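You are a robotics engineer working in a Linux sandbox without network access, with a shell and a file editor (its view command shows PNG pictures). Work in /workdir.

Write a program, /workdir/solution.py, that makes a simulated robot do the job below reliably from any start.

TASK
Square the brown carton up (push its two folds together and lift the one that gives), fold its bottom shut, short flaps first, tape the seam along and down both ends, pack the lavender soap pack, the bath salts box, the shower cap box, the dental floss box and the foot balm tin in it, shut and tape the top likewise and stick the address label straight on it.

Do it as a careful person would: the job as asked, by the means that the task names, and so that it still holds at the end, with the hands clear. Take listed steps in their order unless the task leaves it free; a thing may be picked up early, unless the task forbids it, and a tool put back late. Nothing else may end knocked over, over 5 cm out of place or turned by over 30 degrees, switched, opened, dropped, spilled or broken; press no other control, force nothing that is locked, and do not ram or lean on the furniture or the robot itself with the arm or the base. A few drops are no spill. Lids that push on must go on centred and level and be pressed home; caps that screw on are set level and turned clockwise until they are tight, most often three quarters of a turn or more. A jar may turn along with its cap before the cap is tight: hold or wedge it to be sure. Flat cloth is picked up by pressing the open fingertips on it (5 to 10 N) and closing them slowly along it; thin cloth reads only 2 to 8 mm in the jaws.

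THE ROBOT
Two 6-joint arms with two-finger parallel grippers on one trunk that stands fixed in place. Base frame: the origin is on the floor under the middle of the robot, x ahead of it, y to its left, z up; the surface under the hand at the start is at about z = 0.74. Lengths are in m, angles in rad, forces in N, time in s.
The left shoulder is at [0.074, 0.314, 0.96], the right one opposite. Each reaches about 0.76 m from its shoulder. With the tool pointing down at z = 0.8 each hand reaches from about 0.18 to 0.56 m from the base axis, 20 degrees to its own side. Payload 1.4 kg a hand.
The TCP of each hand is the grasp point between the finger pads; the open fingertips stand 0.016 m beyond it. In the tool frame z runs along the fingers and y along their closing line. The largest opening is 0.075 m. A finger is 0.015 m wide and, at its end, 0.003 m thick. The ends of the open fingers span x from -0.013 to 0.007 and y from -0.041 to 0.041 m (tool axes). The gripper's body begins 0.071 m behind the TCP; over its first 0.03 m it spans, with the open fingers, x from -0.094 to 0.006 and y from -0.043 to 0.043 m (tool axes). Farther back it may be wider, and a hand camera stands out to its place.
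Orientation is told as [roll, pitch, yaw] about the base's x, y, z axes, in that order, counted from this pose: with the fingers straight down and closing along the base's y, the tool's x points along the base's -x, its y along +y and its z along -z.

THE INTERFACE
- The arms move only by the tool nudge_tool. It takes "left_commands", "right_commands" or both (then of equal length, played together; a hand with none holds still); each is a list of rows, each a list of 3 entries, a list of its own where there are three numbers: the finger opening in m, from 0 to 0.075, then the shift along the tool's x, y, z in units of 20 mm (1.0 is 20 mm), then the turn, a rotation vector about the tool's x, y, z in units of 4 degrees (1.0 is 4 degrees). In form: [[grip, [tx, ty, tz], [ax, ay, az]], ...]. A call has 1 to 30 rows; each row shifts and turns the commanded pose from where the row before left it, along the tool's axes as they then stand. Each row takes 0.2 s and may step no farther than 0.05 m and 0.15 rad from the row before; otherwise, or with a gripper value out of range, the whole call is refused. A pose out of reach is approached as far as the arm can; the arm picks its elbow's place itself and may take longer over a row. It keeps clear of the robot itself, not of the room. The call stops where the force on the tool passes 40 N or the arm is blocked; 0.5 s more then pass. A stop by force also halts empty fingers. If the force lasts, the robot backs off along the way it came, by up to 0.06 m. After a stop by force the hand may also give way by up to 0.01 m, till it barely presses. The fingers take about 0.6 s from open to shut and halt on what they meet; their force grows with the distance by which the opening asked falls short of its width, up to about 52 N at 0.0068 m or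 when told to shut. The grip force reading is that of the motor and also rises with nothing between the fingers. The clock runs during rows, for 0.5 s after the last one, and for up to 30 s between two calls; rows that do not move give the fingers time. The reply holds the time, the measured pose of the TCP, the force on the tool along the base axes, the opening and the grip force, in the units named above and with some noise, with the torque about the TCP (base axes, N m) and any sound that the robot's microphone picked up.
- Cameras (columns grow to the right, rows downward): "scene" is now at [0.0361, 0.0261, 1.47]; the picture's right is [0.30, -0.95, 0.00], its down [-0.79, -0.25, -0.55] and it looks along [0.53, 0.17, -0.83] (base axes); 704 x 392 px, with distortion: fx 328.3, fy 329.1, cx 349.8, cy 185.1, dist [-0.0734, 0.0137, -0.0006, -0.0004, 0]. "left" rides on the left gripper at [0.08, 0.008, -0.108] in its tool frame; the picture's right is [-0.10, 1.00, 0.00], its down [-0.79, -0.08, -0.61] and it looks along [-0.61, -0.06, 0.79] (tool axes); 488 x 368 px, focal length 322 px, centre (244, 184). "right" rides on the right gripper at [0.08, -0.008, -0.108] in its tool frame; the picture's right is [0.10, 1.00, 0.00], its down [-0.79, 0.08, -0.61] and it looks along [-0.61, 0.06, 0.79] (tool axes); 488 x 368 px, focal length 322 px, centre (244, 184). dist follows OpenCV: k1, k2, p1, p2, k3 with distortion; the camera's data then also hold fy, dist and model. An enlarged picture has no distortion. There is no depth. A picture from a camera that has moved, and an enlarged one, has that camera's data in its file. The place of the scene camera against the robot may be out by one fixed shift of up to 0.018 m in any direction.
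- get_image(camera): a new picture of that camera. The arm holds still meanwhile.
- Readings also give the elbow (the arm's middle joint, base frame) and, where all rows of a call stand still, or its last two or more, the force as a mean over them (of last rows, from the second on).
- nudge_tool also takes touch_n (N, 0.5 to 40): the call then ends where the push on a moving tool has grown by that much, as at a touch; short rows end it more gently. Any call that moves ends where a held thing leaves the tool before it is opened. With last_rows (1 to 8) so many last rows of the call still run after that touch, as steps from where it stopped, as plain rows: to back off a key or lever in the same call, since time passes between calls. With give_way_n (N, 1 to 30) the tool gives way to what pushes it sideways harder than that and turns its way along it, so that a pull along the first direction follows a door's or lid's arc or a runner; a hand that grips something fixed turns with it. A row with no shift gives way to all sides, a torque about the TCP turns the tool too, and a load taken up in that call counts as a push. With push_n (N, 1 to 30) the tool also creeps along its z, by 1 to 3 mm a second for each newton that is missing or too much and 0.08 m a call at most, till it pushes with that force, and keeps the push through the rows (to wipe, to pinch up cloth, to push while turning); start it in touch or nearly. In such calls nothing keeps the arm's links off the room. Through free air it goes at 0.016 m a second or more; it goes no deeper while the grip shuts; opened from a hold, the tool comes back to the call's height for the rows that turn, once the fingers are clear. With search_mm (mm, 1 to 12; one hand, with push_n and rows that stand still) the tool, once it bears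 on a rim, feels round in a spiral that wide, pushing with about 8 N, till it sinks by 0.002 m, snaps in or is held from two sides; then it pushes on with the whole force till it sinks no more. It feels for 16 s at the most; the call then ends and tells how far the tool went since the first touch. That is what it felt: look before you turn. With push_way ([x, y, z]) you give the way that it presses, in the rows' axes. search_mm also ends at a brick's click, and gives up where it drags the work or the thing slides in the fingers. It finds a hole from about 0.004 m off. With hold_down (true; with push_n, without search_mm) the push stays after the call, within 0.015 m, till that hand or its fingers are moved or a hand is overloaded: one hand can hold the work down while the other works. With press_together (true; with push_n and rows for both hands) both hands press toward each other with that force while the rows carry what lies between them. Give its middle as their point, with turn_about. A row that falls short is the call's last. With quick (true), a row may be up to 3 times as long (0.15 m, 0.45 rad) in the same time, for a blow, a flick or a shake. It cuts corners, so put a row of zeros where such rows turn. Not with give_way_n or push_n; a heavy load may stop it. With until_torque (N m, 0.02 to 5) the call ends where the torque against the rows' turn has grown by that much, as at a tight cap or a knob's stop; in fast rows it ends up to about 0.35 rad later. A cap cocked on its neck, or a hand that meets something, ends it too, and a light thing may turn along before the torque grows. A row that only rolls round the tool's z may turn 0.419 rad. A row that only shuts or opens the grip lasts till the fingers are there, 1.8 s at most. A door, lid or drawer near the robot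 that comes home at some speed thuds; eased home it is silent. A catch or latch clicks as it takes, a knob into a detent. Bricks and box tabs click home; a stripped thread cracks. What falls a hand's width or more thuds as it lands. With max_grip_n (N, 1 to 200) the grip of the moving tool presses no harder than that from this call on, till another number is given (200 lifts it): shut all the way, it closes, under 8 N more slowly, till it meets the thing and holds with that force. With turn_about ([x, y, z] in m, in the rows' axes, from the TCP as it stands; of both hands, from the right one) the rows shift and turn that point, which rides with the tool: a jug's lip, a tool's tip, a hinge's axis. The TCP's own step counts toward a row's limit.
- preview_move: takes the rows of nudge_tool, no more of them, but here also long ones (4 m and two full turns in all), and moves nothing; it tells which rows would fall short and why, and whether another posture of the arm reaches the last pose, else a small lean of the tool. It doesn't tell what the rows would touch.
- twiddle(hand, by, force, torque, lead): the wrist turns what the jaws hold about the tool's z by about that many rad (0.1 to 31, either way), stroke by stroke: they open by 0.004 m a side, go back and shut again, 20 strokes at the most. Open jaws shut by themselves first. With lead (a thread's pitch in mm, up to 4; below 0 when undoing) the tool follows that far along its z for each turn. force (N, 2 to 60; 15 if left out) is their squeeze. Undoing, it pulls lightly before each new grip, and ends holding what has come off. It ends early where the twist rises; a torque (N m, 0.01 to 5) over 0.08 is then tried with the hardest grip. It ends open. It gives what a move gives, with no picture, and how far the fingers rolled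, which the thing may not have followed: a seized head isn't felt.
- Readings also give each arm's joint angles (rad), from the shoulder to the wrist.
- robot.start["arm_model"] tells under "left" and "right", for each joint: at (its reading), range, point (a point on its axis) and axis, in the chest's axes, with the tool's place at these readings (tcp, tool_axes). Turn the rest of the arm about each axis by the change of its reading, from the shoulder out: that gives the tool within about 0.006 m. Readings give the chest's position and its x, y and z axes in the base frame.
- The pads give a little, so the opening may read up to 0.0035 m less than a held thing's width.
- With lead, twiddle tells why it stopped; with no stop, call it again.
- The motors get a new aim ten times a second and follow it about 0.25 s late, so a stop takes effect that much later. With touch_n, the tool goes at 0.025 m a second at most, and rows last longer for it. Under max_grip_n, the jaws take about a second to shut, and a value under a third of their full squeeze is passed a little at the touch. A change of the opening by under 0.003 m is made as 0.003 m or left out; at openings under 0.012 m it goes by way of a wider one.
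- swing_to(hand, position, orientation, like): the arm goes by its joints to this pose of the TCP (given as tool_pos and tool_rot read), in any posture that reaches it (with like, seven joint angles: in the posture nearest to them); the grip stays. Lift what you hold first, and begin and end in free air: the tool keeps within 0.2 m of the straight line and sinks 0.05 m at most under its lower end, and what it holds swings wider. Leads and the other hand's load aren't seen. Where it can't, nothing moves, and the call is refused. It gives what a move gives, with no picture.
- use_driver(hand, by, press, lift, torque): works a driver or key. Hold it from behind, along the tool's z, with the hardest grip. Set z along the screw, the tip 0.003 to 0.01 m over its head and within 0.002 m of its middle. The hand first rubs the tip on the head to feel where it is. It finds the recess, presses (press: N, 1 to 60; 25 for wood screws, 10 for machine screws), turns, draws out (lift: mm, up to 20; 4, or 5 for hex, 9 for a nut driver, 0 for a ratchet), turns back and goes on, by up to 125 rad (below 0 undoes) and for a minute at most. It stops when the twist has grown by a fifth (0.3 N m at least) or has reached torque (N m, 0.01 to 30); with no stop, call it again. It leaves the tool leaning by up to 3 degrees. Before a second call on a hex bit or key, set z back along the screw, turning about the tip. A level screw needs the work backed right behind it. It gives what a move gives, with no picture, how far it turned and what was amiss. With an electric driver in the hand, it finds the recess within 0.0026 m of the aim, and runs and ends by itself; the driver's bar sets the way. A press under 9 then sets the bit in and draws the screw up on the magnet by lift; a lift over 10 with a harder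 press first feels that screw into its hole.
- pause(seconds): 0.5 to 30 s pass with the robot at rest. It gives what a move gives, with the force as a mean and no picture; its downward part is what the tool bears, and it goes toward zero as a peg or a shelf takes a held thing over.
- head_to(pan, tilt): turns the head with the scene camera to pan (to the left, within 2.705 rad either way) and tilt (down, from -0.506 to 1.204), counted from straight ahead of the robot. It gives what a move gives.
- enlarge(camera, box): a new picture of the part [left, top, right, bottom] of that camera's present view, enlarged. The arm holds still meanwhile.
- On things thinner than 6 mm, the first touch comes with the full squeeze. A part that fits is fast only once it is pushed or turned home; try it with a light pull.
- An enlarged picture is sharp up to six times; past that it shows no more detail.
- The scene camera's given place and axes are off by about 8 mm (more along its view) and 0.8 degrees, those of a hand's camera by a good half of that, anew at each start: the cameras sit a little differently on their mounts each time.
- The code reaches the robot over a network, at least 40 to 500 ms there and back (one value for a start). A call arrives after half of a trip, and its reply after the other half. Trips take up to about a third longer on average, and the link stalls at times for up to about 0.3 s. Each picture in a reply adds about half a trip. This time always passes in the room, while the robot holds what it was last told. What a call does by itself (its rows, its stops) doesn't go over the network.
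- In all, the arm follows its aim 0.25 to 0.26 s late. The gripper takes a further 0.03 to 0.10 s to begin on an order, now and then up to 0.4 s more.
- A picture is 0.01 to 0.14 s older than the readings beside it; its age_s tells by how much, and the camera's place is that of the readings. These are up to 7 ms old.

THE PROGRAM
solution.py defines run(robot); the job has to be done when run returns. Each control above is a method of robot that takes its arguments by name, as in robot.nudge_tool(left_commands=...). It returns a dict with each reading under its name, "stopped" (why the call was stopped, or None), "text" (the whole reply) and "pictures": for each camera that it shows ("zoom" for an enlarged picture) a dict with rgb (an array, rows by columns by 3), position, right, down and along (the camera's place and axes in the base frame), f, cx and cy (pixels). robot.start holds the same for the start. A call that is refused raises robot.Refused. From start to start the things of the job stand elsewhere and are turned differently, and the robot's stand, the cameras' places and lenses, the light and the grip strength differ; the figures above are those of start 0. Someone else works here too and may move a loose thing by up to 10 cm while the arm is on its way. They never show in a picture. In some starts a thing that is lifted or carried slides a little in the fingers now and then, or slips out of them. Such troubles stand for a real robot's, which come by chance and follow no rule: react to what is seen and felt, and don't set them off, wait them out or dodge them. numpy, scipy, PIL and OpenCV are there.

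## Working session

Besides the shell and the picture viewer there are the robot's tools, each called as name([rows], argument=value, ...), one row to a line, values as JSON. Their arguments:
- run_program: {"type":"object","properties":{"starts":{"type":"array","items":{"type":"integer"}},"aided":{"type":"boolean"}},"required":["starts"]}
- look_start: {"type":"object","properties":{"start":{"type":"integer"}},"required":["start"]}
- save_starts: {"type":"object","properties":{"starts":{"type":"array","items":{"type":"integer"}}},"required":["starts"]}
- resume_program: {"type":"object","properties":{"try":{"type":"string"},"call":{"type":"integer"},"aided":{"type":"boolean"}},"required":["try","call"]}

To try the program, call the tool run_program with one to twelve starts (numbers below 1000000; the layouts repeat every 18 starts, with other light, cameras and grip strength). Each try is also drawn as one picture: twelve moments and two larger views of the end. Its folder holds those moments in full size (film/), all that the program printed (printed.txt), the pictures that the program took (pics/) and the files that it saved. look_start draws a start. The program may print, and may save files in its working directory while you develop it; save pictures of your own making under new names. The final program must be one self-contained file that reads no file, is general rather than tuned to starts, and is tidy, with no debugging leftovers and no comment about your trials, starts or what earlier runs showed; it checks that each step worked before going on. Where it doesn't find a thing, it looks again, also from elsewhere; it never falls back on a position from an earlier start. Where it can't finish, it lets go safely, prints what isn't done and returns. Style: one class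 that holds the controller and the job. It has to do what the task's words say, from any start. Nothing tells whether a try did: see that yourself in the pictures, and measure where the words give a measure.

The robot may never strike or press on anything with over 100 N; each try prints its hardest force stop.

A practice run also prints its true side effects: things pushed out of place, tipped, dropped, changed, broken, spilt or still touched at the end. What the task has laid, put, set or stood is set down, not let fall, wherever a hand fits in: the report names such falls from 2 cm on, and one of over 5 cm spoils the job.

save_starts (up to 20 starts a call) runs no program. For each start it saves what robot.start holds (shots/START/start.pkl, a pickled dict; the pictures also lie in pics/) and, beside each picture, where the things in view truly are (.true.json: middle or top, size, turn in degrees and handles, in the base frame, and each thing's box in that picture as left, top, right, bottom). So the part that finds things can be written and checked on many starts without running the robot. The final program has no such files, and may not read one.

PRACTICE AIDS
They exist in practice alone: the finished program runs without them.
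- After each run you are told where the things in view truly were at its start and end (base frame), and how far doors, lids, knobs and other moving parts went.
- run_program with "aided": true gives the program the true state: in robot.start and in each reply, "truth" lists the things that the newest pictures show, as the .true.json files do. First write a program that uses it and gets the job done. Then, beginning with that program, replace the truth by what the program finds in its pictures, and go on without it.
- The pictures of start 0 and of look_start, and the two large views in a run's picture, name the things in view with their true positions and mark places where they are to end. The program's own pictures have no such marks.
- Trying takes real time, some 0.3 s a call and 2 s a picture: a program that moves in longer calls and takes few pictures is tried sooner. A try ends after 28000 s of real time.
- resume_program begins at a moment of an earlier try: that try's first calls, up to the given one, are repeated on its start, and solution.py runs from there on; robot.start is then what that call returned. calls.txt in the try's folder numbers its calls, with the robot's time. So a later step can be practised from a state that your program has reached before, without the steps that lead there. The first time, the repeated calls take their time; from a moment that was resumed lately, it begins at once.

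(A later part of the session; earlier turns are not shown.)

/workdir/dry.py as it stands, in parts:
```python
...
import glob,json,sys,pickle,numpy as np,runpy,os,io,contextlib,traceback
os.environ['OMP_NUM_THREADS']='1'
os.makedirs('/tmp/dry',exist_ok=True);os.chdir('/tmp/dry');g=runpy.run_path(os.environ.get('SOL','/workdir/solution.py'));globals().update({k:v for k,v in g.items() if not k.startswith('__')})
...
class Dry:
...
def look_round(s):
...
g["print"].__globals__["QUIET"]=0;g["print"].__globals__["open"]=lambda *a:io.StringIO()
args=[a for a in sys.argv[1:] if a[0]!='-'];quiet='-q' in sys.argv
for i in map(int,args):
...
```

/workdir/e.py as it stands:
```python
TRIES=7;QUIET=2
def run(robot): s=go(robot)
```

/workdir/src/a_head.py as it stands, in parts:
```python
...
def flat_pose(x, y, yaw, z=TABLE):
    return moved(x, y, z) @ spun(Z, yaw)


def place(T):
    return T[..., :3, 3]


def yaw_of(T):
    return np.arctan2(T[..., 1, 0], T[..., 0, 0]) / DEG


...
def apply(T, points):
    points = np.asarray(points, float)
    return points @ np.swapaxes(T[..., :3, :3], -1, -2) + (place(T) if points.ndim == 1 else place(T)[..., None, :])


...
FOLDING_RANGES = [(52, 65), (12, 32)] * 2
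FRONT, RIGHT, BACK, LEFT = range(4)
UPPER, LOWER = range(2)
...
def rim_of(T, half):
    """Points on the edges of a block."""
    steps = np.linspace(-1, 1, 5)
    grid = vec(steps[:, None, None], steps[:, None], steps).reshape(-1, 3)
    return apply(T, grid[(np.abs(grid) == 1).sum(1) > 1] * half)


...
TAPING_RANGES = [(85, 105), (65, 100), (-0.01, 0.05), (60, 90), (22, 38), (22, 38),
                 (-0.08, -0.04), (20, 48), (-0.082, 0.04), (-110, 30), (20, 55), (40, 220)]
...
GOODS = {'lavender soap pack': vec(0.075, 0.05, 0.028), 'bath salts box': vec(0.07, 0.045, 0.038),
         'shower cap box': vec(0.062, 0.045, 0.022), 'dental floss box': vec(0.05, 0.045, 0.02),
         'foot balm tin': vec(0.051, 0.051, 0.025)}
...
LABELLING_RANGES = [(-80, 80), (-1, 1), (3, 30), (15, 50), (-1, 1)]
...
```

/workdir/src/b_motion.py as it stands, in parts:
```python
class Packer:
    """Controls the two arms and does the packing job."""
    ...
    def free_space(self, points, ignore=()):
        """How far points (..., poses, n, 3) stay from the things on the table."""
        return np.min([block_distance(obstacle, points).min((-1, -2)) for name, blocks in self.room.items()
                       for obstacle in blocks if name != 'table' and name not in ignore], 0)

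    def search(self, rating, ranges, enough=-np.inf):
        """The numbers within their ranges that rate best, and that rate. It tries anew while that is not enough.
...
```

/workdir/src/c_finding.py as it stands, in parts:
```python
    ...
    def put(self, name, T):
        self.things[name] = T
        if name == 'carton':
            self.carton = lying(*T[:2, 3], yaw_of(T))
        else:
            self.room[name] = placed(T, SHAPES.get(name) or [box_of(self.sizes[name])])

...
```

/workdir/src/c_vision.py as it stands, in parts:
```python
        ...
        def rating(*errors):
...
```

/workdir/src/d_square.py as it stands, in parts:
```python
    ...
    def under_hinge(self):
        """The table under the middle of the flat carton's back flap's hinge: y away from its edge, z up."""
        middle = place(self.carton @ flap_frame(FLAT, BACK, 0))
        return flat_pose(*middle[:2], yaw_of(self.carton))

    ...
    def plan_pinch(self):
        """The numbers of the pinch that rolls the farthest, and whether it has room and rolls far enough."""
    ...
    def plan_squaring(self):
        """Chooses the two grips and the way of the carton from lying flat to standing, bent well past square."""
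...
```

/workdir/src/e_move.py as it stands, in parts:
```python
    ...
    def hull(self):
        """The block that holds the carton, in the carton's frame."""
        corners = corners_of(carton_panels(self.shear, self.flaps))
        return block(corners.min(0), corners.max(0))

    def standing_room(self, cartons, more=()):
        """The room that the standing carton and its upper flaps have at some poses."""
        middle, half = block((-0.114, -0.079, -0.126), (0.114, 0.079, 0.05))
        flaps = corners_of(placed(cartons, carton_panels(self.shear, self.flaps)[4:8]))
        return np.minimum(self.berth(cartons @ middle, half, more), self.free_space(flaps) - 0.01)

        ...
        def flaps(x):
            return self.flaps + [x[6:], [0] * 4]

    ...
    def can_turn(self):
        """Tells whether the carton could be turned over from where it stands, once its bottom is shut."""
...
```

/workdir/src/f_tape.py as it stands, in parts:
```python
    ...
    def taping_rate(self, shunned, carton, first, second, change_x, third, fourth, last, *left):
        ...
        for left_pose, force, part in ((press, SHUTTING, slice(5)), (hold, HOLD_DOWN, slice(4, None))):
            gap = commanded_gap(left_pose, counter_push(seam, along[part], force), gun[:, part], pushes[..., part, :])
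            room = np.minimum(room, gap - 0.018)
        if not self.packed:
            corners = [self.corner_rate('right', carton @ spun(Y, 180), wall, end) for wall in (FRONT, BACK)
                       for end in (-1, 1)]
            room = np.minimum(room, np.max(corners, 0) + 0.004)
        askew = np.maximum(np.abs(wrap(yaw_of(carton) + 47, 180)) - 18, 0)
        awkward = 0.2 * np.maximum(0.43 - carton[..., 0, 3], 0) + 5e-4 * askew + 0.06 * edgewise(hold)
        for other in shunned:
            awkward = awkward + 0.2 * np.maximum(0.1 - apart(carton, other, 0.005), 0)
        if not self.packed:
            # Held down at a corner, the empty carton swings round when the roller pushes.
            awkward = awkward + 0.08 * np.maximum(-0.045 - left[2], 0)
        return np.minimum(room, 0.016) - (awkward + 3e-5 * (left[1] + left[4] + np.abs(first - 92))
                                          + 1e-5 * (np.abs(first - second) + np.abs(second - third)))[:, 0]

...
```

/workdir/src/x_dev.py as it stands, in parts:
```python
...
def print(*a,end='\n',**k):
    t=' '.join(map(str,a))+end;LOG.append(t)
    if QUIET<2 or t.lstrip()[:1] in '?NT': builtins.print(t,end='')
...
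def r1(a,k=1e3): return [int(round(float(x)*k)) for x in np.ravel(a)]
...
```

```bash
cd /workdir && cat src/e_fold.py src/g_pack.py src/h_label.py; cat /tmp/t2.py
```

```text
    # ---------------------------------------------------------------- folding the flaps

    def folding_rate(self, carton, *tilts):
        panels, first = carton_panels(90.0), min(*self.flaps[UPPER, 1::2], 0)
        around, angles = placed(carton, panels[:5] + panels[6:7]), vec(first, first, 45, 90, 120, 145)
        ways = {hand: raised(folder(carton, hand, angles, *tilts[2 * i:2 * i + 2], 0.025 * np.eye(6)[0])[1],
                             0.03 * np.eye(6)[0])
                for i, hand in enumerate(HANDS)}
        room = np.minimum(self.rate('left', ways['left'], opening=FOLD_OPENING,
                                    other=inverse('right', ways['right'])[0], more=around),
                          self.rate('right', ways['right'], opening=FOLD_OPENING, other=False, more=around))
        return np.minimum(room, 0.012) + 0.004 * np.abs(carton[..., 1, 0]).ravel() - 0.004

    def fold_short_flaps(self, peak):
        """Both hands push the short flaps in together, far past level, and hold them till the creases set."""
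        choice = self.arrange(self.folding_rate, FOLDING_RANGES, 0.008)
        tilts = dict(zip(HANDS, choice.reshape(2, 2)))
        first = dict(zip(HANDS, self.flaps[UPPER, 1::2][::int(np.sign(self.carton[1, 0]))]))
        now, effort = dict(first), dict.fromkeys(HANDS, FOLD_FORCE)

        def at(hand, angle, gap=0.0):
            return folder(self.carton, hand, angle, *tilts[hand], gap)

        def sweep(angles, sizes):
            steps = {}
            for hand in HANDS:
                flaps, poses = at(hand, angles[hand])
                steps[hand] = self.steps(hand, poses, push=flaps[:, :3, 1] * sizes[hand][:, None])
            self.play(steps)

        for hand in HANDS:
            self.travel(hand, raised(at(hand, first[hand], 0.025)[1], 0.03), FOLD_OPENING)
        self.confirm()
        self.play({hand: self.steps(hand, raised(at(hand, first[hand], vec(0.025, 0.02, 0.014, 0.008, 0.002))[1],
                                                 vec(0.015, 0, 0, 0, 0))) for hand in HANDS})
        for _ in range(10):
            angles = {hand: np.linspace(angle, min(angle + 28, max(min(now.values()) + 45, first[hand]), peak), 6)[1:]
                      for hand, angle in now.items()}
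            sweep(angles, {hand: effort[hand] * np.clip((angles[hand] - first[hand]) / 25, 0, 1) for hand in HANDS})
            for hand in HANDS:
                _, inward, up = apply(inv(short_hinge(self.carton, hand)) @ self.tool(hand), (-0.003, 0, 0.01))
                now[hand] = min(wrap(np.arctan2(inward, up) / DEG - 82) + 90, peak)
                felt = -self.force(hand) @ at(hand, now[hand])[0][:3, 1]
                effort[hand] = np.clip(felt, 0.7 * FOLD_FORCE, 1.6 * FOLD_FORCE)
            self.rep(str(r1(list(now.values()),1)),.2*(_ in(0,2)))
            if min(now.values()) > peak - 5:
                break
        if min(now.values()) < peak - 20:
            raise Trouble('the short flaps do not fold')
        self.robot.pause(seconds=8)
        self.rep('held',.2)
        rest = rest_after(peak)
        sweep(dict.fromkeys(HANDS, np.linspace(peak, rest - 12, 10)),
              dict.fromkeys(HANDS, FOLD_FORCE * np.linspace(0.6, -0.3, 10).clip(0)))
        self.play({hand: self.steps(hand, raised(at(hand, rest - 12)[1], vec(0.02, 0.04, 0.06))) for hand in HANDS})
        self.flaps[UPPER, 1::2] = rest
        self.look_over(6)
        if self.flaps[UPPER, 1::2].min() < 70:
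            raise Trouble('the short flaps do not stay down')

    def crease(self, wall):
        """Grips a long flap near a corner and bends it in, pressing the carton onto the table."""
        def grip(end, side, lean):
            return flap_grip(np.sign(end) * 0.088, GRIP_DEPTH, side, np.sign(end * side) * lean)

        def way(carton, end, side, lean, angle, shares):
            rest = self.flaps[UPPER, wall]
            return carton @ flap_frame(self.shear, wall, rest + (angle - rest) * shares) @ grip(end, side, lean)

        def hand_rate(hand, carton, *choice):
            panels, poses = carton_panels(self.shear, self.flaps), way(carton, *choice, np.linspace(0, 1, 7))
            opposite, half = panels[6 - wall]
            near = placed(raised(carton, -0.004), panels[:4] + panels[5:8:2]) + [(carton @ opposite, half + 0.005)]
            room = np.minimum(self.rate(hand, poses, (), -8 * Z, opening=0.004, other=False, more=near),
                              self.rate(hand, poses[:, :5:2] @ moved(0, 0, -0.048), (), opening=0.036, other=False))
            return np.minimum(room, 0.006) + 3e-4 * (choice[3][:, 0] - 80) - 1e-5 * np.abs(choice[2][:, 0] - 40)

        def rating(carton, *choice):
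            return np.maximum(*(hand_rate(hand, carton, *choice) for hand in HANDS))

        choice = self.arrange(rating, [(-1, 1), (-1, 1), (0, 76), (72, 82)], 0.003, 360)
        hand = max(HANDS, key=lambda hand: hand_rate(hand, self.carton, *choice[:, None, None]))
        self.park(OTHER[hand])
        self.take_flap(hand, way(np.eye(4), *choice, 0.0))
        hinge = apply(inv(grip(*choice[:3])), (np.sign(choice[0]) * 0.088, 0, 0))
        axis = (self.carton @ wall_frame(self.shear, wall))[:3, 0]

        def pushes(presses, torques):
            return np.array([np.r_[-press * Z, hinge, -torque * axis] for press, torque in zip(presses, torques)])

        shares = np.linspace(0, 1, 16)
        self.follow(hand, way(self.carton, *choice, shares), push=pushes([8] * 16, np.minimum(2 * shares, 0.4)))
        self.robot.pause(seconds=6)
        self.check_flap(hand)
        self.rep('peak',0)
        self.flaps[UPPER, wall], easing = rest_after(choice[3]), np.linspace(0.7, 0, 8)
        self.follow(hand, way(self.carton, *choice, np.linspace(1, 0, 8)), push=pushes(8 * easing, 0.4 * easing))
        self.leave_flap(hand)
        self.look_over(6)

    # ---------------------------------------------------------------- packing the goods

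    def spread_flaps(self):
        """Both hands reach into the carton and push its short flaps outward, out of the way of the packing."""
        first = self.flaps[UPPER, 1::2].max()
        start, end, height, angles = FLAP * np.sin(first * DEG) + 0.024, -0.03, 0.042, vec(first, first, -62)

        def ways(carton, inward, heights, *leans):
            return {hand: short_hinge(carton, hand) @ moved(0, inward, heights) @ leaning(*lean)
                    for hand, lean in zip(HANDS, (leans[:3], leans[3:]))}

        def rating(carton, *leans):
            poses = ways(carton, vec(start, start, end), vec(0.1, height, height), *leans)
            options = dict(ignore=(), opening=0,
                           more=placed(carton, carton_panels(90.0, [[0, angles] * 2, [0] * 4])[4:8]))
            room = np.minimum(self.rate('left', poses['left'], other=inverse('right', poses['right'])[0], **options),
                              self.rate('right', poses['right'], other=False, **options))
            return np.minimum(room, 0.012) - 5e-5 * (leans[1] + leans[4])[:, 0]

        leans = self.arrange(rating, [(-180, 180), (0, 35), (-180, 180)] * 2, 0.004)
        keys = [(start, 0.1), (start, height), (end, height), (end, height), (start, height), (start, 0.1)]
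        inward, heights = glide(keys, (5, 10, 15, 6, 4))
        forces = np.r_[np.zeros(8), np.linspace(0, 3.6, 7), np.full(15, 3.6), np.linspace(2, 0, 3), np.zeros(7)]
        poses = ways(self.carton, inward, heights, *leans)
        pushes = {hand: np.outer(forces, short_hinge(self.carton, hand)[:3, :3] @ vec(0, -0.9, -0.4)) for hand in HANDS}
        for hand in HANDS:
            self.travel(hand, poses[hand][-1], 0)
        self.confirm()
        for part in (slice(0, 30), slice(30, 40)):
            self.play({hand: self.steps(hand, poses[hand][part], push=pushes[hand][part]) for hand in HANDS})
            self.rep('spread', 0.2)
        self.flaps[UPPER, 1::2] = -15
        self.look_over(8)

    def stowing_rate(self, carton, size, spot, along, tilt, *way):
        """The room that the left hand has as it sets one of the goods down in the carton."""
        walls = []
        for wall, half in enumerate([LENGTH / 2, WIDTH / 2] * 2):
            frame, flap = wall_frame(self.shear, wall), flap_frame(self.shear, wall, self.flaps[UPPER, wall])
            walls += placed(carton, [block((-half, -0.06, -0.05), (half, 0, HINGE[wall % 2]), frame),
                                     block((-half, -0.06, 0), (half, CARD / 2, FLAP), flap)])
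        things = way_in(carton, size, spot, vec(0, 0.1, 0.2, 0.32, 0.45, 0.6, 0.8, 1), *way)
        middle, half = box_of(size * (vec(0.8, 0.8, 1) if size[0] == size[1] else 1))
        poses, options = things @ goods_grasp(size, along, tilt), dict(opening=size[1] + 0.01, other=False)
        corners, packed = apply(things @ middle, CORNERS * half), placed(carton, self.packed.values())
        room = np.min([self.rate('left', poses, {'table', *GOODS}, more=walls, **options),
                       self.rate('left', poses[:, :2], set(self.room), more=packed, **options) + 0.004]
                      + [block_distance(wall, corners).min((-1, -2)) + 0.002 for wall in walls], 0)
        askew = np.abs(way[0]) + np.abs(way[1]) + 2 * np.abs(way[2]) + 0.2 * np.abs(way[5])
        return np.minimum(room, 0.012) - 5e-5 * askew[:, 0]

    def packing_rate(self, carton, side=None):
        """How well the carton stands for the left arm, with a given side (or either) of it away from that arm."""
        way = place(carton) - vec(0.06, 0.3, 0)
        turn = yaw_of(carton) + 90 * (side or 1) - np.arctan2(way[..., 1], way[..., 0]) / DEG
        askew, rim = np.abs(wrap(turn, 360 if side else 180)), rim_of(carton, vec(0.114, 0.079, 0.05))
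        apart = [0.1 * (block_distance(self.room[name][0], rim).min(-1) - 0.02) for name in GOODS if name in self.room]
        reach = np.abs(np.hypot(way[..., 0], way[..., 1]) - 0.475)
        return np.min([0.0005 * (22 - askew), 0.01 - 0.2 * np.maximum(reach - 0.055, 0)] + apart, 0).ravel()

    def picking_rate(self, name, thing, grasp, opening):
        return self.rate('left', around(thing @ grasp), ('table', name), opening=opening, other=False,
                         more=self.panels()[:8])

    def laying_rate(self, name, size, spot, grasp):
        """The room for one of the goods at a spot on the table, and for the hand that lays and takes it there."""
        points, carton = apply(spot, box_points(size)), placed(self.carton, [self.hull()])[0]
        return np.min([self.picking_rate(name, spot, grasp, OPEN),
                       self.picking_rate(name, spot, goods_grasp(size, 0, 25), OPEN),
                       self.free_space(points, (name,)) - 0.01, block_distance(carton, points).min((-1, -2)) - 0.02,
                       self.on_table(points).min((-1, -2)) - 0.01], 0)

    def shift(self, name):
        """Takes one of the goods in whatever way there is room for, and sets it down where there is more."""
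        size, thing = self.sizes[name], self.things[name]

        def grasp(turn, askew, tilt):
            return spun(Z, askew) @ turned_grasp(size, turn, 0, tilt, 90 if size[0] < 0.065 else 180)

        def rating(turn, askew, tilt, *spot):
            here = self.picking_rate(name, thing, grasp(turn, askew, tilt), OPEN)
            there = self.laying_rate(name, size, flat_pose(*spot), grasp(turn, askew, tilt))
            return (np.minimum(here, there).clip(None, 0.015) + 0.2 * there.clip(None, 0.03)
                    - (3e-4 * np.abs(askew) + 2e-5 * np.abs(tilt))[:, 0])

        choice, rate = self.search(rating, [(-180, 180), (-15, 15), (-30, 47)] + GOODS_PLACES, 0.015)
        print('!shift', name, np.round(choice, 2), r1([rate]))
        self.demand(rate, f'take the {name}')
        self.take('left', name, grasp(*choice[:3]), OPEN)
        self.lay('left', flat_pose(*choice[3:]))
        self.park('left')

    def lay_flat(self, name):
        """Lays flat one of the goods that stands on its end, where it would be in the way of the flaps."""
        size, thing = GOODS[name], self.things[name]

        def upended(turn):
            return spun(Z, 180 * (turn > 0)) @ pose(vec(0, -size[2], size[0]) / 2, np.column_stack([-Z, -X, Y]))

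        def rating(turn, tilt, *spot):
            grasp = goods_grasp(size, -0.6, tilt)
            return np.minimum(self.picking_rate(name, thing @ upended(turn), grasp, OPEN),
                              self.laying_rate(name, size, flat_pose(*spot), grasp))

        (turn, tilt, *spot), rate = self.search(rating, [(-1, 1), (35, 47)] + GOODS_PLACES, 0.005)
        print('!flat', name, np.round([turn, tilt, *spot], 2), r1([rate]))
        if rate < 0:
            return self.shift(name)
        self.take('left', name, upended(turn) @ goods_grasp(size, -0.6, tilt), OPEN)
        self.lay('left', flat_pose(*spot) @ inv(upended(turn)))
        self.sizes[name] = size
        self.park('left')

    def pack(self, name):
        """Packs a thing in the row along the wall that lies away from the left arm. Each row has a wall of its own."""
        if name in self.packed:
            return
        if self.flaps[UPPER, 1::2].max() > -2:
            self.spread_flaps()
        row = next(row for row in ROWS if name in row)
        side = next((np.sign(T[1, 3]) * (1 if other in row else -1) for other, (T, _) in self.packed.items()), None)
        self.arrange(lambda carton, spare: self.packing_rate(carton + 0 * spare[..., None, None], side),
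                     [(0, 1)], 0.004, 360 if side else 180)

        def rating(turn, along, tilt, *way):
            picking = self.picking_rate(name, self.things[name], turned_grasp(size, turn, along, tilt), opening)
            stowing = self.stowing_rate(self.carton, size, row[name], along, tilt, *way)
            return np.minimum(stowing, picking - 0.004) + 0.05 * np.minimum(picking, 0.025)

        for attempt in range(3):
            self.find(name)
            for _ in range(3):
                if self.sizes[name][2] > 0.055:
                    self.lay_flat(name)
                    self.find(name)
            size, opening = self.sizes[name], min(self.sizes[name][1] + 0.024, OPEN)
            ranges = PACKING_RANGES[:2] + [(-35, 35) if size[0] == size[1] else (-8, 8)] + PACKING_RANGES[3:]
            (turn, along, tilt, *way), rate = self.search(rating, [(-180, 180)] + ranges, 0.005)
            print('!pack', name, np.round([turn, along, tilt, *way], 2), r1([rate]))
            if rate > 0.003 - 0.004 * attempt or attempt == 2:
                break
            if rate > self.search(partial(self.stowing_rate, self.carton, size, row[name]), ranges)[1] - 0.003:
                break
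            self.shift(name)
        self.demand(rate, f'pack the {name}')
        self.take('left', name, turned_grasp(size, turn, along, tilt), opening)
        shares = np.r_[np.linspace(1, 0.2, 9), 0.13, 0.08, 0.04, 0.015, 0, -0.005]
        poses = way_in(self.carton, size, row[name], shares, *way) @ goods_grasp(size, along, tilt)
        self.travel('left', poses[0])
        self.rep('over', 0, C=floor_of(self.carton)); self.dheld(name)
        self.glance('left')
        self.dheld(name)
        for first, last in ((0, 4), (4, 7), (7, 10), (10, 15)):
            self.check_grip('left')
            self.follow('left', poses[first:last])
            lag = np.linalg.norm(place(self.tool('left') - poses[last - 1]))
            print('!lag', r1(place(inv(floor_of(self.carton)) @ self.tool('left') - inv(floor_of(self.carton)) @ poses[last - 1])), end='')
            if lag > 0.012 * (1 + self.failures):
                self.follow('left', poses[last - 1::-1])
                raise Trouble(f'the hand catches on the carton with the {name}')
        self.rep('down', 0, C=floor_of(self.carton))
        self.load['left'] = None
        self.release('left', min(self.state['left_grip_width'] + 0.011, OPEN))
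        self.follow('left', poses[-2::-1])
        if not self.lies_in_carton(name):
            self.find(name)
            raise Trouble(f'the {name} is not in the carton')

    def views_inside(self):
        self.look_over()
        yield self.scene_picture(place(self.carton), 0.18)
        for q in self.viewpoints('left', place(self.carton), 3, 20):
            self.travel('left', forward('left', q))
            yield self.hand_picture('left')

    def lies_in_carton(self, name):
        """Looks for a thing's colour on the carton's floor, and notes the thing as packed where it shows."""
        hue, spread, levels, _ = LOOKS[name]
        points = vec(np.arange(-0.11, 0.11, 0.002)[:, None], np.arange(-0.074, 0.075, 0.002), self.sizes[name][2])
        for picture in self.views_inside():
            floor, (hues, saturation, _) = floor_of(self.carton), colours(picture['rgb'])
            alike = (np.abs(wrap(hues - hue)) < spread) * (saturation > levels[1]) * picture['clear']
            seen = sample(alike, project(picture, apply(floor, points))) > 0.9
            t = self.truth(name); print('!in', picture['hand'], seen.sum(), seen.any() and r1(points[seen].mean(0)), t and (r1(apply(inv(floor),t['centre'])),t['yaw'],t['tilt']))
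            if seen.sum() > 100:
                spot = floor @ moved(*points[seen].mean(0)[:2], 0)
                self.packed[name], = placed(inv(self.carton) @ spot, [box_of(self.sizes[name])])
                self.weight += 0.5
                return True
        return False

    # ---------------------------------------------------------------- the address label

    def labelling_rate(self, carton, azimuth, side, picking, laying, turn):
        box = [block((-0.114, -0.079, -0.1), (0.114, 0.079, 0), seam_of(carton))]
        grip = raised(self.things['label'], FEEDER_TOP) @ label_grip(azimuth, side, picking, 0, 0.0002 * picking)
        way = label_place(carton, turn, azimuth) @ label_grip(azimuth, side, laying, vec(-0.03, 0), vec(0.11, 0.01))
        options = dict(opening=0.026, other=False, more=box)
        room = np.min([self.rate('right', grip @ moved(0, 0, vec(0, -0.02, -0.045)), ('label',), **options),
                       self.rate('right', grip, **options) + 0.004,
                       self.rate('right', joined(way, way[:, 1:] @ moved(0, 0, -0.044)), opening=0.008, other=False,
                                 more=box)], 0)
        return np.minimum(room, 0.012) - (2e-5 * np.abs(azimuth) + 1e-4 * (picking + laying - 30))[:, 0]

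    def stick_label(self):
        """Peels the label off its feeder by the free end, lays it on the carton from the far end on, and presses it."""
        self.find('label')
        azimuth, side, picking, laying, turn = self.arrange(self.labelling_rate, LABELLING_RANGES, 0.004)
        for q in self.viewpoints('right', place(self.things['label']) + FEEDER_TOP * Z, 1):
            self.travel('right', forward('right', q))
            if not self.still_there('label', 'right'):
                raise Trouble('the label feeder has been moved')
        label, spot = raised(self.things['label'], FEEDER_TOP), label_place(self.carton, turn, azimuth)
        grip = label @ label_grip(azimuth, side, picking, 0, 0.0002 * picking)
        self.travel('right', grip @ moved(0, 0, -0.045), 0.026)
        self.follow('right', grip @ moved(0, 0, np.linspace(-0.04, 0, 6)))
        for _ in range(3):
            self.grip('right', 0, max_grip_n=200)
            self.rep('shut', .09, C=label)
            if self.state['right_grip_width'] < 0.001:
                break
            self.grip('right', 0.026)
            self.move('right', pose(-0.005 * label[:3, 0]) @ self.aimed('right'))
        else:
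            raise Trouble('the fingers catch the feeder')
        self.follow('right', label @ label_grip(azimuth, side, picking, vec(0.003, 0.008, 0.015, 0.02, 0.025, 0.03),
                                                vec(0.006, 0.015, 0.03, 0.05, 0.08, 0.12)))
        self.travel('right', spot @ label_grip(azimuth, side, laying, -0.03, 0.11))
        self.rep('over', .12, C=spot)
        for height in (0.085, 0.065, 0.045, 0.025, 0.011):
            back = np.sqrt(0.097 ** 2 - min(height, 0.08) ** 2) - 0.099
            self.move('right', spot @ label_grip(azimuth, side, laying, back, height), 0.004)
        self.move('right', self.aimed('right'), opening=0.008)
        self.move('right', self.aimed('right') @ moved(0, 0, -0.044), 0.003)
        self.move('right', raised(self.aimed('right'), 0.04))
        self.park('right')
        self.things['label on carton'] = self.labelled()

    def labelled(self):
        """The label's frame on the carton, by the white patch there."""
        seam = seam_of(self.carton)
        picture = self.scene_picture(place(seam), 0.16)
        points = vec(np.arange(-0.11, 0.11, 0.001)[:, None], np.arange(-0.075, 0.075, 0.001), 0)
        _, saturation, light = (sample(part, project(picture, apply(seam, points))) for part in colours(picture['rgb']))
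        white = ((saturation < 0.25) & (light > np.median(light))).astype(np.uint8)
        white = cv2.morphologyEx(white, cv2.MORPH_OPEN, np.ones((3, 3))) > 0
        if white.sum() < 2500:
            raise Trouble('the label is not on the carton')
        (x, y), (length, width), turn = cv2.minAreaRect(points[white][:, :2].astype(np.float32))
        turn = wrap(turn + 90 * (length < width), 180)
        print('!labelled', r1([x, y, length, width]), round(turn), self.truth('address label'))
        return seam @ moved(x, y, 0) @ spun(Z, turn)

    def press_label(self):
        """Presses the label on with both fingertips, dab by dab from its middle outward."""
        label = self.things['label on carton']

        def dab(along, tilt, turn):
            return label @ moved(along, 0, 0.001) @ spun(Z, 180 * (turn > 0)) @ leaning(0, tilt)

        def best(hand):
            def rating(tilt, turn):
                poses = raised(dab(vec(-0.05, 0.05, -0.05, 0.05), tilt, turn), vec(0, 0, 0.03, 0.03))
                return np.minimum(self.rate(hand, poses, push=-10 * Z, opening=0.04), 0.015) - 1e-4 * np.abs(tilt[:, 0])

            return *self.search(rating, [(-35, 35), (-1, 1)]), hand

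        choice, rate, hand = max(map(best, HANDS), key=lambda option: option[1])
        print('!dab', hand, r1(choice, 1), r1([rate]))
        self.travel(hand, raised(dab(0, *choice), 0.03), 0.04)
        for along in sorted(np.linspace(-0.05, 0.05, 9), key=abs):
            self.follow(hand, raised(dab(along, *choice), vec(0.014, 0.004, 0, 0, 0, 0, 0, 0, 0, 0.014)),
                        push=np.outer(vec(0, 0, 0, 0.15, 0.4, 0.7, 1, 1, 0.3, 0), -10 * Z))
        self.move(hand, raised(dab(along, *choice), 0.03))
        self.park(hand)
        if abs(wrap(yaw_of(self.labelled()) - yaw_of(self.carton), 180)) > 8:
            raise Trouble('the label is not straight')
import sys
_N={};exec(open('/tmp/t1.py').read(),_N);load=_N['load']
_G=load('125_start102','s6').taping_rate.__func__.__globals__
globals().update({k:v for k,v in _G.items() if not k.startswith('_') and k not in('load','print','sys')})
```

```bash
cd /workdir && cat > l6.py <<'E'
"layout 6 bench: exec this to get s (Packer on a dry robot)"
import sys,os
os.environ['OMP_NUM_THREADS']='1';os.environ.setdefault('SOL','/tmp/sol6.py')
ARGS=sys.argv[1:];sys.argv=sys.argv[:1]
import pathlib
exec(pathlib.Path('/workdir/dry.py').read_text().split("args=[a for")[0])
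def fresh(goods=False):
    s=Packer(Dry(6));s.look_round();s.put('gun',s.table@flat_pose(-.06,-.6,10));s.homes['gun']=s.things['gun']
    s.put('carton',flat_pose(.180,-.296,-140))
    if not goods:
        for n in GOODS: del s.room[n]
    return s
def best(s,rating,ranges,z,enough=0.005,places=[(0.2,0.62),(-0.5,0.2),(-90,90)],n=3):
    def anywhere(x,y,yaw,*c):
        C=flat_pose(x,y,yaw,z);return np.minimum(rating(C,*c),s.standing_room(C))
    for _ in range(n):
        t=time.process_time();c,r=s.search(anywhere,places+ranges,enough);print(np.round(c,3),r1([r]),r1([s.standing_room(flat_pose(*c[:3],z)[None])]),round(time.process_time()-t),flush=True)
    return c
E
cat src/[a-w]_*.py src/x_dev.py e.py > /tmp/sol6.py
cat > /tmp/a.py <<'E'
exec(open('/workdir/l6.py').read())
s=fresh();print(s.things['label'][:2,3],yaw_of(s.things['label']))
del s.room['gun']
s.shear=90.;s.flaps[0]=(45,90,45,90)
if ARGS[0]=='b':
    s.carton=flat_pose(.4,-.1,0,.866);best(s,partial(s.taping_rate,[]),TAPING_RANGES,.866,n=4)
else:
    s.packed={'a':1};s.flaps[1]=90;s.carton=flat_pose(.4,-.1,0,.792);best(s,partial(s.taping_rate,[]),TAPING_RANGES,.792,n=3)
    s.flaps[0]=90;best(s,s.labelling_rate,LABELLING_RANGES,.792,n=2)
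    s.flaps[0]=0;best(s,s.folding_rate,FOLDING_RANGES,.792,n=1);best(s,s.folding_rate,FOLDING_RANGES,.866,n=1)
E
(python3 /tmp/a.py b > /tmp/b.txt 2>&1 &  python3 /tmp/a.py t > /tmp/t.txt 2>&1; wait); cat /tmp/b.txt /tmp/t.txt
```

```text
[ 0.251 -0.619] -45.0
[  0.39   -0.254 -57.565  88.959  78.927   0.047  71.936  30.226  36.823  -0.047  44.627  -0.069 -54.822  53.563 152.666] [-9] [-8] 10
[  0.383  -0.264 -47.226  86.002  75.641   0.05   68.869  34.173  35.519  -0.06   43.747  -0.048 -60.439  48.519 147.802] [-9] [-9] 10
[  0.388  -0.254 -57.309  90.382  70.746   0.034  77.537  34.348  35.734  -0.062  45.665  -0.05  -51.145  51.505 148.594] [-8] [-8] 10
[  0.374  -0.253 -42.882  94.485  65.949   0.003  66.283  27.795  31.611  -0.071  47.028  -0.023 -43.959  44.992  52.326] [-22] [-17] 10
[ 0.251 -0.619] -45.0
[  0.387  -0.242 -62.846  98.681  86.709   0.042  90.     22.683  37.769  -0.053  35.884  -0.079 -47.807  54.35  146.992] [-9] [-8] 8
[  0.395  -0.263 -59.523  85.111  74.986   0.015  81.616  28.881  38.     -0.075  46.697  -0.078 -47.897  53.914 138.912] [-6] [-3] 8
[  0.396  -0.259 -59.495  85.     70.604   0.03   83.22   36.937  37.488  -0.071  36.474  -0.082 -52.715  53.951 151.57 ] [-7] [-7] 8
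[ 0.355 -0.142 38.16  35.252 -0.302 10.879 37.316 -0.307] [9] [46] 0
[ 0.393 -0.125 31.115 35.39  -0.529 11.145 38.392 -0.484] [9] [19] 0
[ 0.353 -0.098 90.    62.95  21.019 54.539 20.473] [12] [16] 1
[ 0.354 -0.09  85.391 52.65  23.484 52.741 20.048] [12] [13] 1
```

```bash
cd /workdir && cat > /tmp/a.py <<'E'
exec(open('/workdir/l6.py').read())
s=fresh();del s.room['gun']
if ARGS[0]=='b':
  for yaw in (-45,-60,-75,-90,-110,-130):
    for yt in (-.1,0.04,0.14):
        # push as far forward as the pillar allows
        for xt in np.arange(0,-.3,-.005):
            T=flat_pose(*apply(s.table,(xt,yt,0))[:2],yaw);s.put('carton',T);m,h=s.hull()
            if s.free_space(rim_of((s.carton@m)[None],h))>.012: break
        print('yaw',yaw,'yt',yt,'xt %.2f'%xt,r1(T[:2,3]),'hinge',r1(place(s.under_hinge())[:2]),end=' ')
        o=io.StringIO()
        with contextlib.redirect_stdout(o):
            s.flaps[:]=0;c,ok=s.plan_pinch();s.flaps[UPPER,BACK]=-30
            try: s.plan_squaring()
            except Trouble: pass
            s.flaps[:]=0
        L=o.getvalue().split('\n');print(L[0],L[1][-5:],L[1][5:40],flush=True)
else:
    s.shear=90.;s.flaps[0]=90
    for p in ((.39,-.254,-57),(.383,-.264,-47),(.395,-.263,-65)):
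        s.carton=flat_pose(*p,.866);s.can_turn()
E
(python3 /tmp/a.py b > /tmp/b.txt 2>&1 &  python3 /tmp/a.py t > /tmp/t.txt 2>&1; wait); cat /tmp/b.txt /tmp/t.txt; sed -n '/^def rim_of/,/^$/p;/^def carton_points/,/^$/p;/^def lying/,/^$/p' src/a_head.py; grep -n "GOODS_PLACES\|^GOODS\|^ROWS" -A1 src/a_head.py
```

```text
yaw -45 yt -0.1 xt -0.20 [259, -168] hinge [276, -257] !pinch [55] [-1, 0, 37, 22]  [14]  [-85, 66, 373, -184, 346, -120] [0
yaw -45 yt 0.04 xt -0.20 [358, -69] hinge [375, -158] !pinch [-10] [0, 11, 42, 46]  [13]  [-20, 63, 304, 51, 335, -121] [1, 
yaw -45 yt 0.14 xt -0.20 [429, 1] hinge [446, -87] !pinch [-10] [1, 14, 28, 32]  [14]  [-22, 79, 345, 110, 368, -100] [1,
yaw -60 yt -0.1 xt -0.14 [305, -214] hinge [299, -304] !pinch [55] [-1, 0, 55, 39] ] [8]  [-81, 58, 333, -144, 330, -157] [0
yaw -60 yt 0.04 xt -0.23 [340, -52] hinge [334, -142] !pinch [-10] [1, 25, 45, 53]  [14]  [-69, 75, 374, 68, 327, -147] [1, 
yaw -60 yt 0.14 xt -0.23 [411, 19] hinge [405, -71] !pinch [-9] [0, 25, 33, 41]  [14]  [-27, 82, 356, 18, 334, -129] [1, 
yaw -75 yt -0.1 xt -0.08 [344, -253] hinge [315, -339] !pinch [55] [-1, 7, 56, 42] ] [8]  [-64, 56, 334, -174, 336, -192] [0
yaw -75 yt 0.04 xt -0.24 [330, -41] hinge [300, -126] !pinch [55] [-1, 30, 52, -84] ] [1]  [-85, 89, 390, -78, 367, -58] [1, 
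yaw -75 yt 0.14 xt -0.24 [400, 30] hinge [371, -56] !pinch [-7] [1, 27, 43, 50]  [14]  [-37, 79, 372, -24, 328, -200] [1,
yaw -90 yt -0.1 xt -0.10 [333, -243] hinge [283, -317] !pinch [52] [0, 30, 60, -260] [-16]  [-85, 66, 325, -158, 350, -92] [0,
yaw -90 yt 0.04 xt -0.24 [333, -45] hinge [283, -119] !pinch [-10] [0, 0, 60, -324] [-26]  [-71, 77, 347, -55, 370, -117] [1,
yaw -90 yt 0.14 xt -0.24 [404, 26] hinge [354, -49] !pinch [-1] [0, 28, 54, 61]  [14]  [-78, 66, 362, 14, 349, -165] [1, 
yaw -110 yt -0.1 xt -0.09 [337, -246] hinge [264, -299] !pinch [9] [-1, 30, 60, -356] [-28]  [-20, 71, 334, -140, 353, -106] [1
yaw -110 yt 0.04 xt -0.17 [379, -91] hinge [306, -144] !pinch [-9] [1, 2, 57, 59] ] [2]  [-20, 81, 340, -113, 336, -124] [1
yaw -110 yt 0.14 xt -0.21 [422, 8] hinge [349, -45] !pinch [-6] [0, 25, 60, 68]  [14]  [-20, 77, 420, -2, 320, -131] [1, 
yaw -130 yt -0.1 xt -0.13 [308, -218] hinge [222, -243] !pinch [-10] [1, 0, 60, -428] [-42]  [-20, 86, 387, -98, 337, -126] [1,
yaw -130 yt 0.04 xt -0.14 [400, -112] hinge [314, -137] !pinch [-10] [0, 0, 56, 56]  [14]  [-21, 80, 363, -45, 349, -136] [1,
yaw -130 yt 0.14 xt -0.15 [464, -34] hinge [377, -59] !pinch [-10] [1, 25, 56, 64]  [14]  [-26, 85, 451, 9, 389, -61] [1, 1]
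!canturn [6]
!canturn [6]
!canturn [6]
def lying(x, y, yaw):
    return standing(x, y, yaw, 0.0)

def carton_points(carton, shear):
    """Points spread over the walls and the straight flaps."""
    grid = vec(np.linspace(-0.5, 0.25, 4)[:, None], 0, np.linspace(-0.126, 0.126, 7)).reshape(-1, 3)
    return np.concatenate([apply(carton @ wall_frame(shear, wall), grid * ((LENGTH, WIDTH)[wall % 2], 0, 1))
                           for wall in range(4)], -2)

def rim_of(T, half):
    """Points on the edges of a block."""
    steps = np.linspace(-1, 1, 5)
    grid = vec(steps[:, None, None], steps[:, None], steps).reshape(-1, 3)
    return apply(T, grid[(np.abs(grid) == 1).sum(1) > 1] * half)

469:GOODS = {'lavender soap pack': vec(0.075, 0.05, 0.028), 'bath salts box': vec(0.07, 0.045, 0.038),
470-         'shower cap box': vec(0.062, 0.045, 0.022), 'dental floss box': vec(0.05, 0.045, 0.02),
--
472:ROWS = [{'lavender soap pack': 0.048, 'bath salts box': -0.05},
473-        {'shower cap box': 0.066, 'dental floss box': -0.072, 'foot balm tin': -0.006}]
--
477:GOODS_GRIP, HOVER = 12, 2.7
478:GOODS_PLACES = [(0.25, 0.55), (0, 0.6), (-180, 180)]
479-
```

```bash
cd /workdir && cp -r src /tmp/src_134 && cp -r src src_134 && sed 's/0.2 \* np.maximum(0.43 - carton/0.0 * np.maximum(0.43 - carton/' /tmp/sol6.py > /tmp/sol6b.py && cat > /tmp/a.py <<'E'
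exec(open('/workdir/l6.py').read())
s=fresh()
del s.room['gun']
s.shear=90.;s.flaps[0]=(45,90,45,90)
if ARGS[0]=='b':
    s.carton=flat_pose(.4,-.1,0,.866);best(s,partial(s.taping_rate,[]),TAPING_RANGES,.866,n=6)
else:
    s.packed={'a':1};s.flaps[1]=90;s.carton=flat_pose(.4,-.1,0,.792);best(s,partial(s.taping_rate,[]),TAPING_RANGES,.792,n=6)
E
export SOL=/tmp/sol6b.py; (python3 /tmp/a.py b > /tmp/b.txt 2>&1 &  python3 /tmp/a.py t > /tmp/t.txt 2>&1; wait); cat /tmp/b.txt /tmp/t.txt; sed -n 1,/'def viewpoints'/p src/c_vision.py | sed -n '/def camera_of/,/def fit_outline/p;/def looking/,$p'
```

```text
[  0.361  -0.253 -47.004  98.244  80.465   0.045  62.567  35.405  37.215  -0.069  45.65   -0.05  -47.037  52.573 146.039] [-3] [1] 9
[  0.374  -0.272 -49.67   86.369  88.261   0.004  73.202  33.058  37.403  -0.066  47.486  -0.031 -54.553  54.29  140.846] [2] [6] 9
[  0.375  -0.269 -49.663  85.71   85.736   0.005  83.423  34.5    38.     -0.072  40.022  -0.064 -60.571  50.512 147.618] [3] [3] 10
[  0.362  -0.257 -45.258 100.823  72.868   0.006  90.     30.429  28.765  -0.047  42.357  -0.051 -60.444  36.925 174.356] [-7] [-1] 10
[  0.375  -0.267 -47.074  85.834  72.15    0.038  65.672  26.727  37.518  -0.078  43.527  -0.03  -54.326  50.065 147.588] [-2] [-1] 10
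[  0.378  -0.272 -47.151  86.956  81.62    0.027  71.551  36.553  26.725  -0.076  45.318  -0.039 -55.625  47.076 151.889] [-1] [1] 10
[  0.384  -0.265 -64.141  85.171  65.902   0.046  61.972  22.171  38.     -0.065  47.708  -0.082 -45.417  55.    144.809] [0] [6] 8
[  0.384  -0.25  -62.789  91.564  95.204   0.022  89.486  24.094  37.856  -0.069  39.395  -0.082 -46.815  53.885 145.583] [-1] [-1] 8
[  0.385  -0.26  -63.768  90.201  92.121   0.025  82.666  22.     37.699  -0.08   34.206  -0.08  -48.066  55.    146.358] [-1] [7] 9
[  0.385  -0.26  -62.086  91.505  77.653   0.     81.718  24.033  38.     -0.065  44.407  -0.082 -49.47   51.06  151.238] [-1] [5] 9
[  0.385  -0.26  -61.633  92.051  80.374   0.034  90.     26.799  38.     -0.046  38.401  -0.076 -50.075  53.102 149.424] [-2] [4] 9
[  0.389  -0.263 -61.14   88.765  97.339   0.046  83.976  28.765  38.     -0.055  39.8    -0.08  -47.166  53.178 146.46 ] [-1] [3] 9
    def camera_of(self, picture, errors=None):
        """Where a picture's camera truly was, given the errors of the joints and of the mounts."""
        errors, hand = self.errors if errors is None else errors, picture['hand']
        if hand is None:
            T = picture['given']
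            return pose(T[:3, 3] + errors['scene'][:3], from_rotvec(errors['scene'][3:]) @ T[:3, :3])
        joints, shift, turn = np.split(errors[hand], (6, 9), -1)
        return forward(hand, picture['joints'] + joints) @ picture['given'] @ pose(shift, from_rotvec(turn))

    def prepare(self, raw, hand):
        picture = {key: raw[key] for key in ('f', 'cx', 'cy')}
        rgb = balanced(raw['rgb'])
        picture.update(rgb=rgb, hand=hand, given=camera_pose(raw), card=card_map(rgb), warm=rgb[..., 0] - rgb[..., 2])
        if hand:
            picture['joints'] = self.joints(hand) - self.errors[hand][:6]
            picture['given'] = inv(self.read_pose(hand)) @ picture['given']
        picture['pose'] = self.camera_of(picture)
        clear = np.pad(np.ones(np.array(rgb.shape[:2]) - 2, np.float32), 1)
        for arm in HANDS:
            centres, radii = arm_balls(arm, self.joints(arm), self.state[arm + '_grip_width'], self.held[arm])
            seen = apply(inv(picture['pose']), centres)
            margin = np.where(seen[:, 2] < 0.2, 0.008 - 0.9 * radii, 0.005) if arm == hand else 0.009
            sizes = (radii + margin) * np.linalg.norm(seen, axis=1) / seen[:, 2] ** 2
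            rims = picture['f'] * sizes[:, None, None] * ring(0, 0, 0, 1, 12)[:, :2]
            discs = project(picture, centres)[:, None] + rims
            for group in LIMBS[5 * (arm == hand):] + [[i] for i in range(LIMBS[-1][-1] + 1, len(radii))]:
                group = [i for i in group if seen[i, 2] > max(radii[i], 0.45 * np.linalg.norm(seen[i]))]
                if group:
                    hull = cv2.convexHull(np.clip(discs[group].reshape(-1, 2), -9999, 9999).astype(np.int32))
                    cv2.fillConvexPoly(clear, hull, 0)
        if hand is None:
            cv2.fillConvexPoly(clear, cv2.convexHull(project(picture, corners_of([PLATE])).astype(np.int32)), 0)
        picture['clear'] = clear
        return picture

    def hand_picture(self, hand):
        self.state.update(self.robot.get_image(camera=hand))
        return self.prepare(self.state['pictures'][hand], hand)

    def turn_head(self, pan):
        self.state.update(self.robot.head_to(pan=float(pan), tilt=1.0))
        raw = self.robot.get_image(camera='scene')['pictures']['scene']
        self.overview = self.prepare(raw, None)

    def scene_picture(self, point=None, radius=0.25):
        """An undistorted picture of the scene camera: all of it, or what lies round a point."""
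        size = vec(*self.overview['rgb'].shape[1::-1])
        middle, half = size / 2, size / 2
        if point is not None:
            distance = np.linalg.norm(point - self.overview['pose'][:3, 3])
            half = np.minimum(self.overview['f'] * radius / distance * vec(1.3, 1), half)
            middle = np.clip(project(self.overview, point), half, size - half)
        box = [int(v) for v in np.r_[middle - half, middle + half]]
        self.state.update(self.robot.enlarge(camera='scene', box=box))
        return self.prepare(self.state['pictures']['zoom'], None)

    def fit_outline(self, pictures, model, x, spread, reaches, cameras=None, first=None):
    def looking(self, hand, point, azimuth, tilt, spin, distance):
        """The tool pose from which the hand's camera sees a point above the fingers, looking in a given way."""
        camera = pose(point) @ leaning(azimuth, tilt, spin) @ moved(0, 0, TIP - distance) @ spun(X, -14)
        return camera @ inv(self.mounts[hand])

    def viewpoints(self, hand, point, count, tilt=50):
```

```bash
cd /workdir && cmp solution.py keep_134.py && diff -r src src_134 && wc -l src/*.py solution.py && cat mk.sh e.py l6.py
```

```text
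   701 src/a_head.py
   313 src/b_motion.py
   195 src/c_finding.py
   250 src/c_vision.py
   275 src/d_square.py
   100 src/e_fold.py
   386 src/e_move.py
   342 src/f_tape.py
   191 src/g_pack.py
    87 src/h_label.py
    52 src/w_job.py
    95 src/x_dev.py
  2827 solution.py
  5814 total
#!/bin/bash
# mk.sh e.py [run tag]  : with run+tag embeds that saved state and prints the call to resume from
cd /workdir; cat src/[a-w]_*.py src/x_dev.py "$1" > solution.py
if [ -n "$2" ]; then python3 - "$2" "$3" <<'PY'
import sys,glob,base64,pickle,re
d=glob.glob('/workdir/runs/'+sys.argv[1]+'*')[0];f=glob.glob(d+'/**/'+sys.argv[2]+'.pkl',recursive=True)[0];b=open(f,'rb').read()
open('/workdir/solution.py','a').write('\nSTATE=%r\n'%base64.b64encode(b))
c=pickle.loads(b)['_clock'];print(d,c,[l.strip()[:70] for l in open(d+'/calls.txt') if 'pause' in l and any(abs(float(x)-c)<.8 for x in re.findall(r'\d+\.\d+',l))])
PY
fi
python3 -m py_compile solution.py
TRIES=7;QUIET=2
def run(robot): s=go(robot)
"layout 6 bench: exec this to get s (Packer on a dry robot)"
import sys,os
os.environ['OMP_NUM_THREADS']='1';os.environ.setdefault('SOL','/tmp/sol6.py')
ARGS=sys.argv[1:];sys.argv=sys.argv[:1]
import pathlib
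exec(pathlib.Path('/workdir/dry.py').read_text().split("args=[a for")[0])
def fresh(goods=False):
    s=Packer(Dry(6));s.look_round();s.put('gun',s.table@flat_pose(-.06,-.6,10));s.homes['gun']=s.things['gun']
    s.put('carton',flat_pose(.180,-.296,-140))
    if not goods:
        for n in GOODS: del s.room[n]
    return s
def best(s,rating,ranges,z,enough=0.005,places=[(0.2,0.62),(-0.5,0.2),(-90,90)],n=3):
    def anywhere(x,y,yaw,*c):
        C=flat_pose(x,y,yaw,z);return np.minimum(rating(C,*c),s.standing_room(C))
    for _ in range(n):
        t=time.process_time();c,r=s.search(anywhere,places+ranges,enough);print(np.round(c,3),r1([r]),r1([s.standing_room(flat_pose(*c[:3],z)[None])]),round(time.process_time()-t),flush=True)
    return c
```

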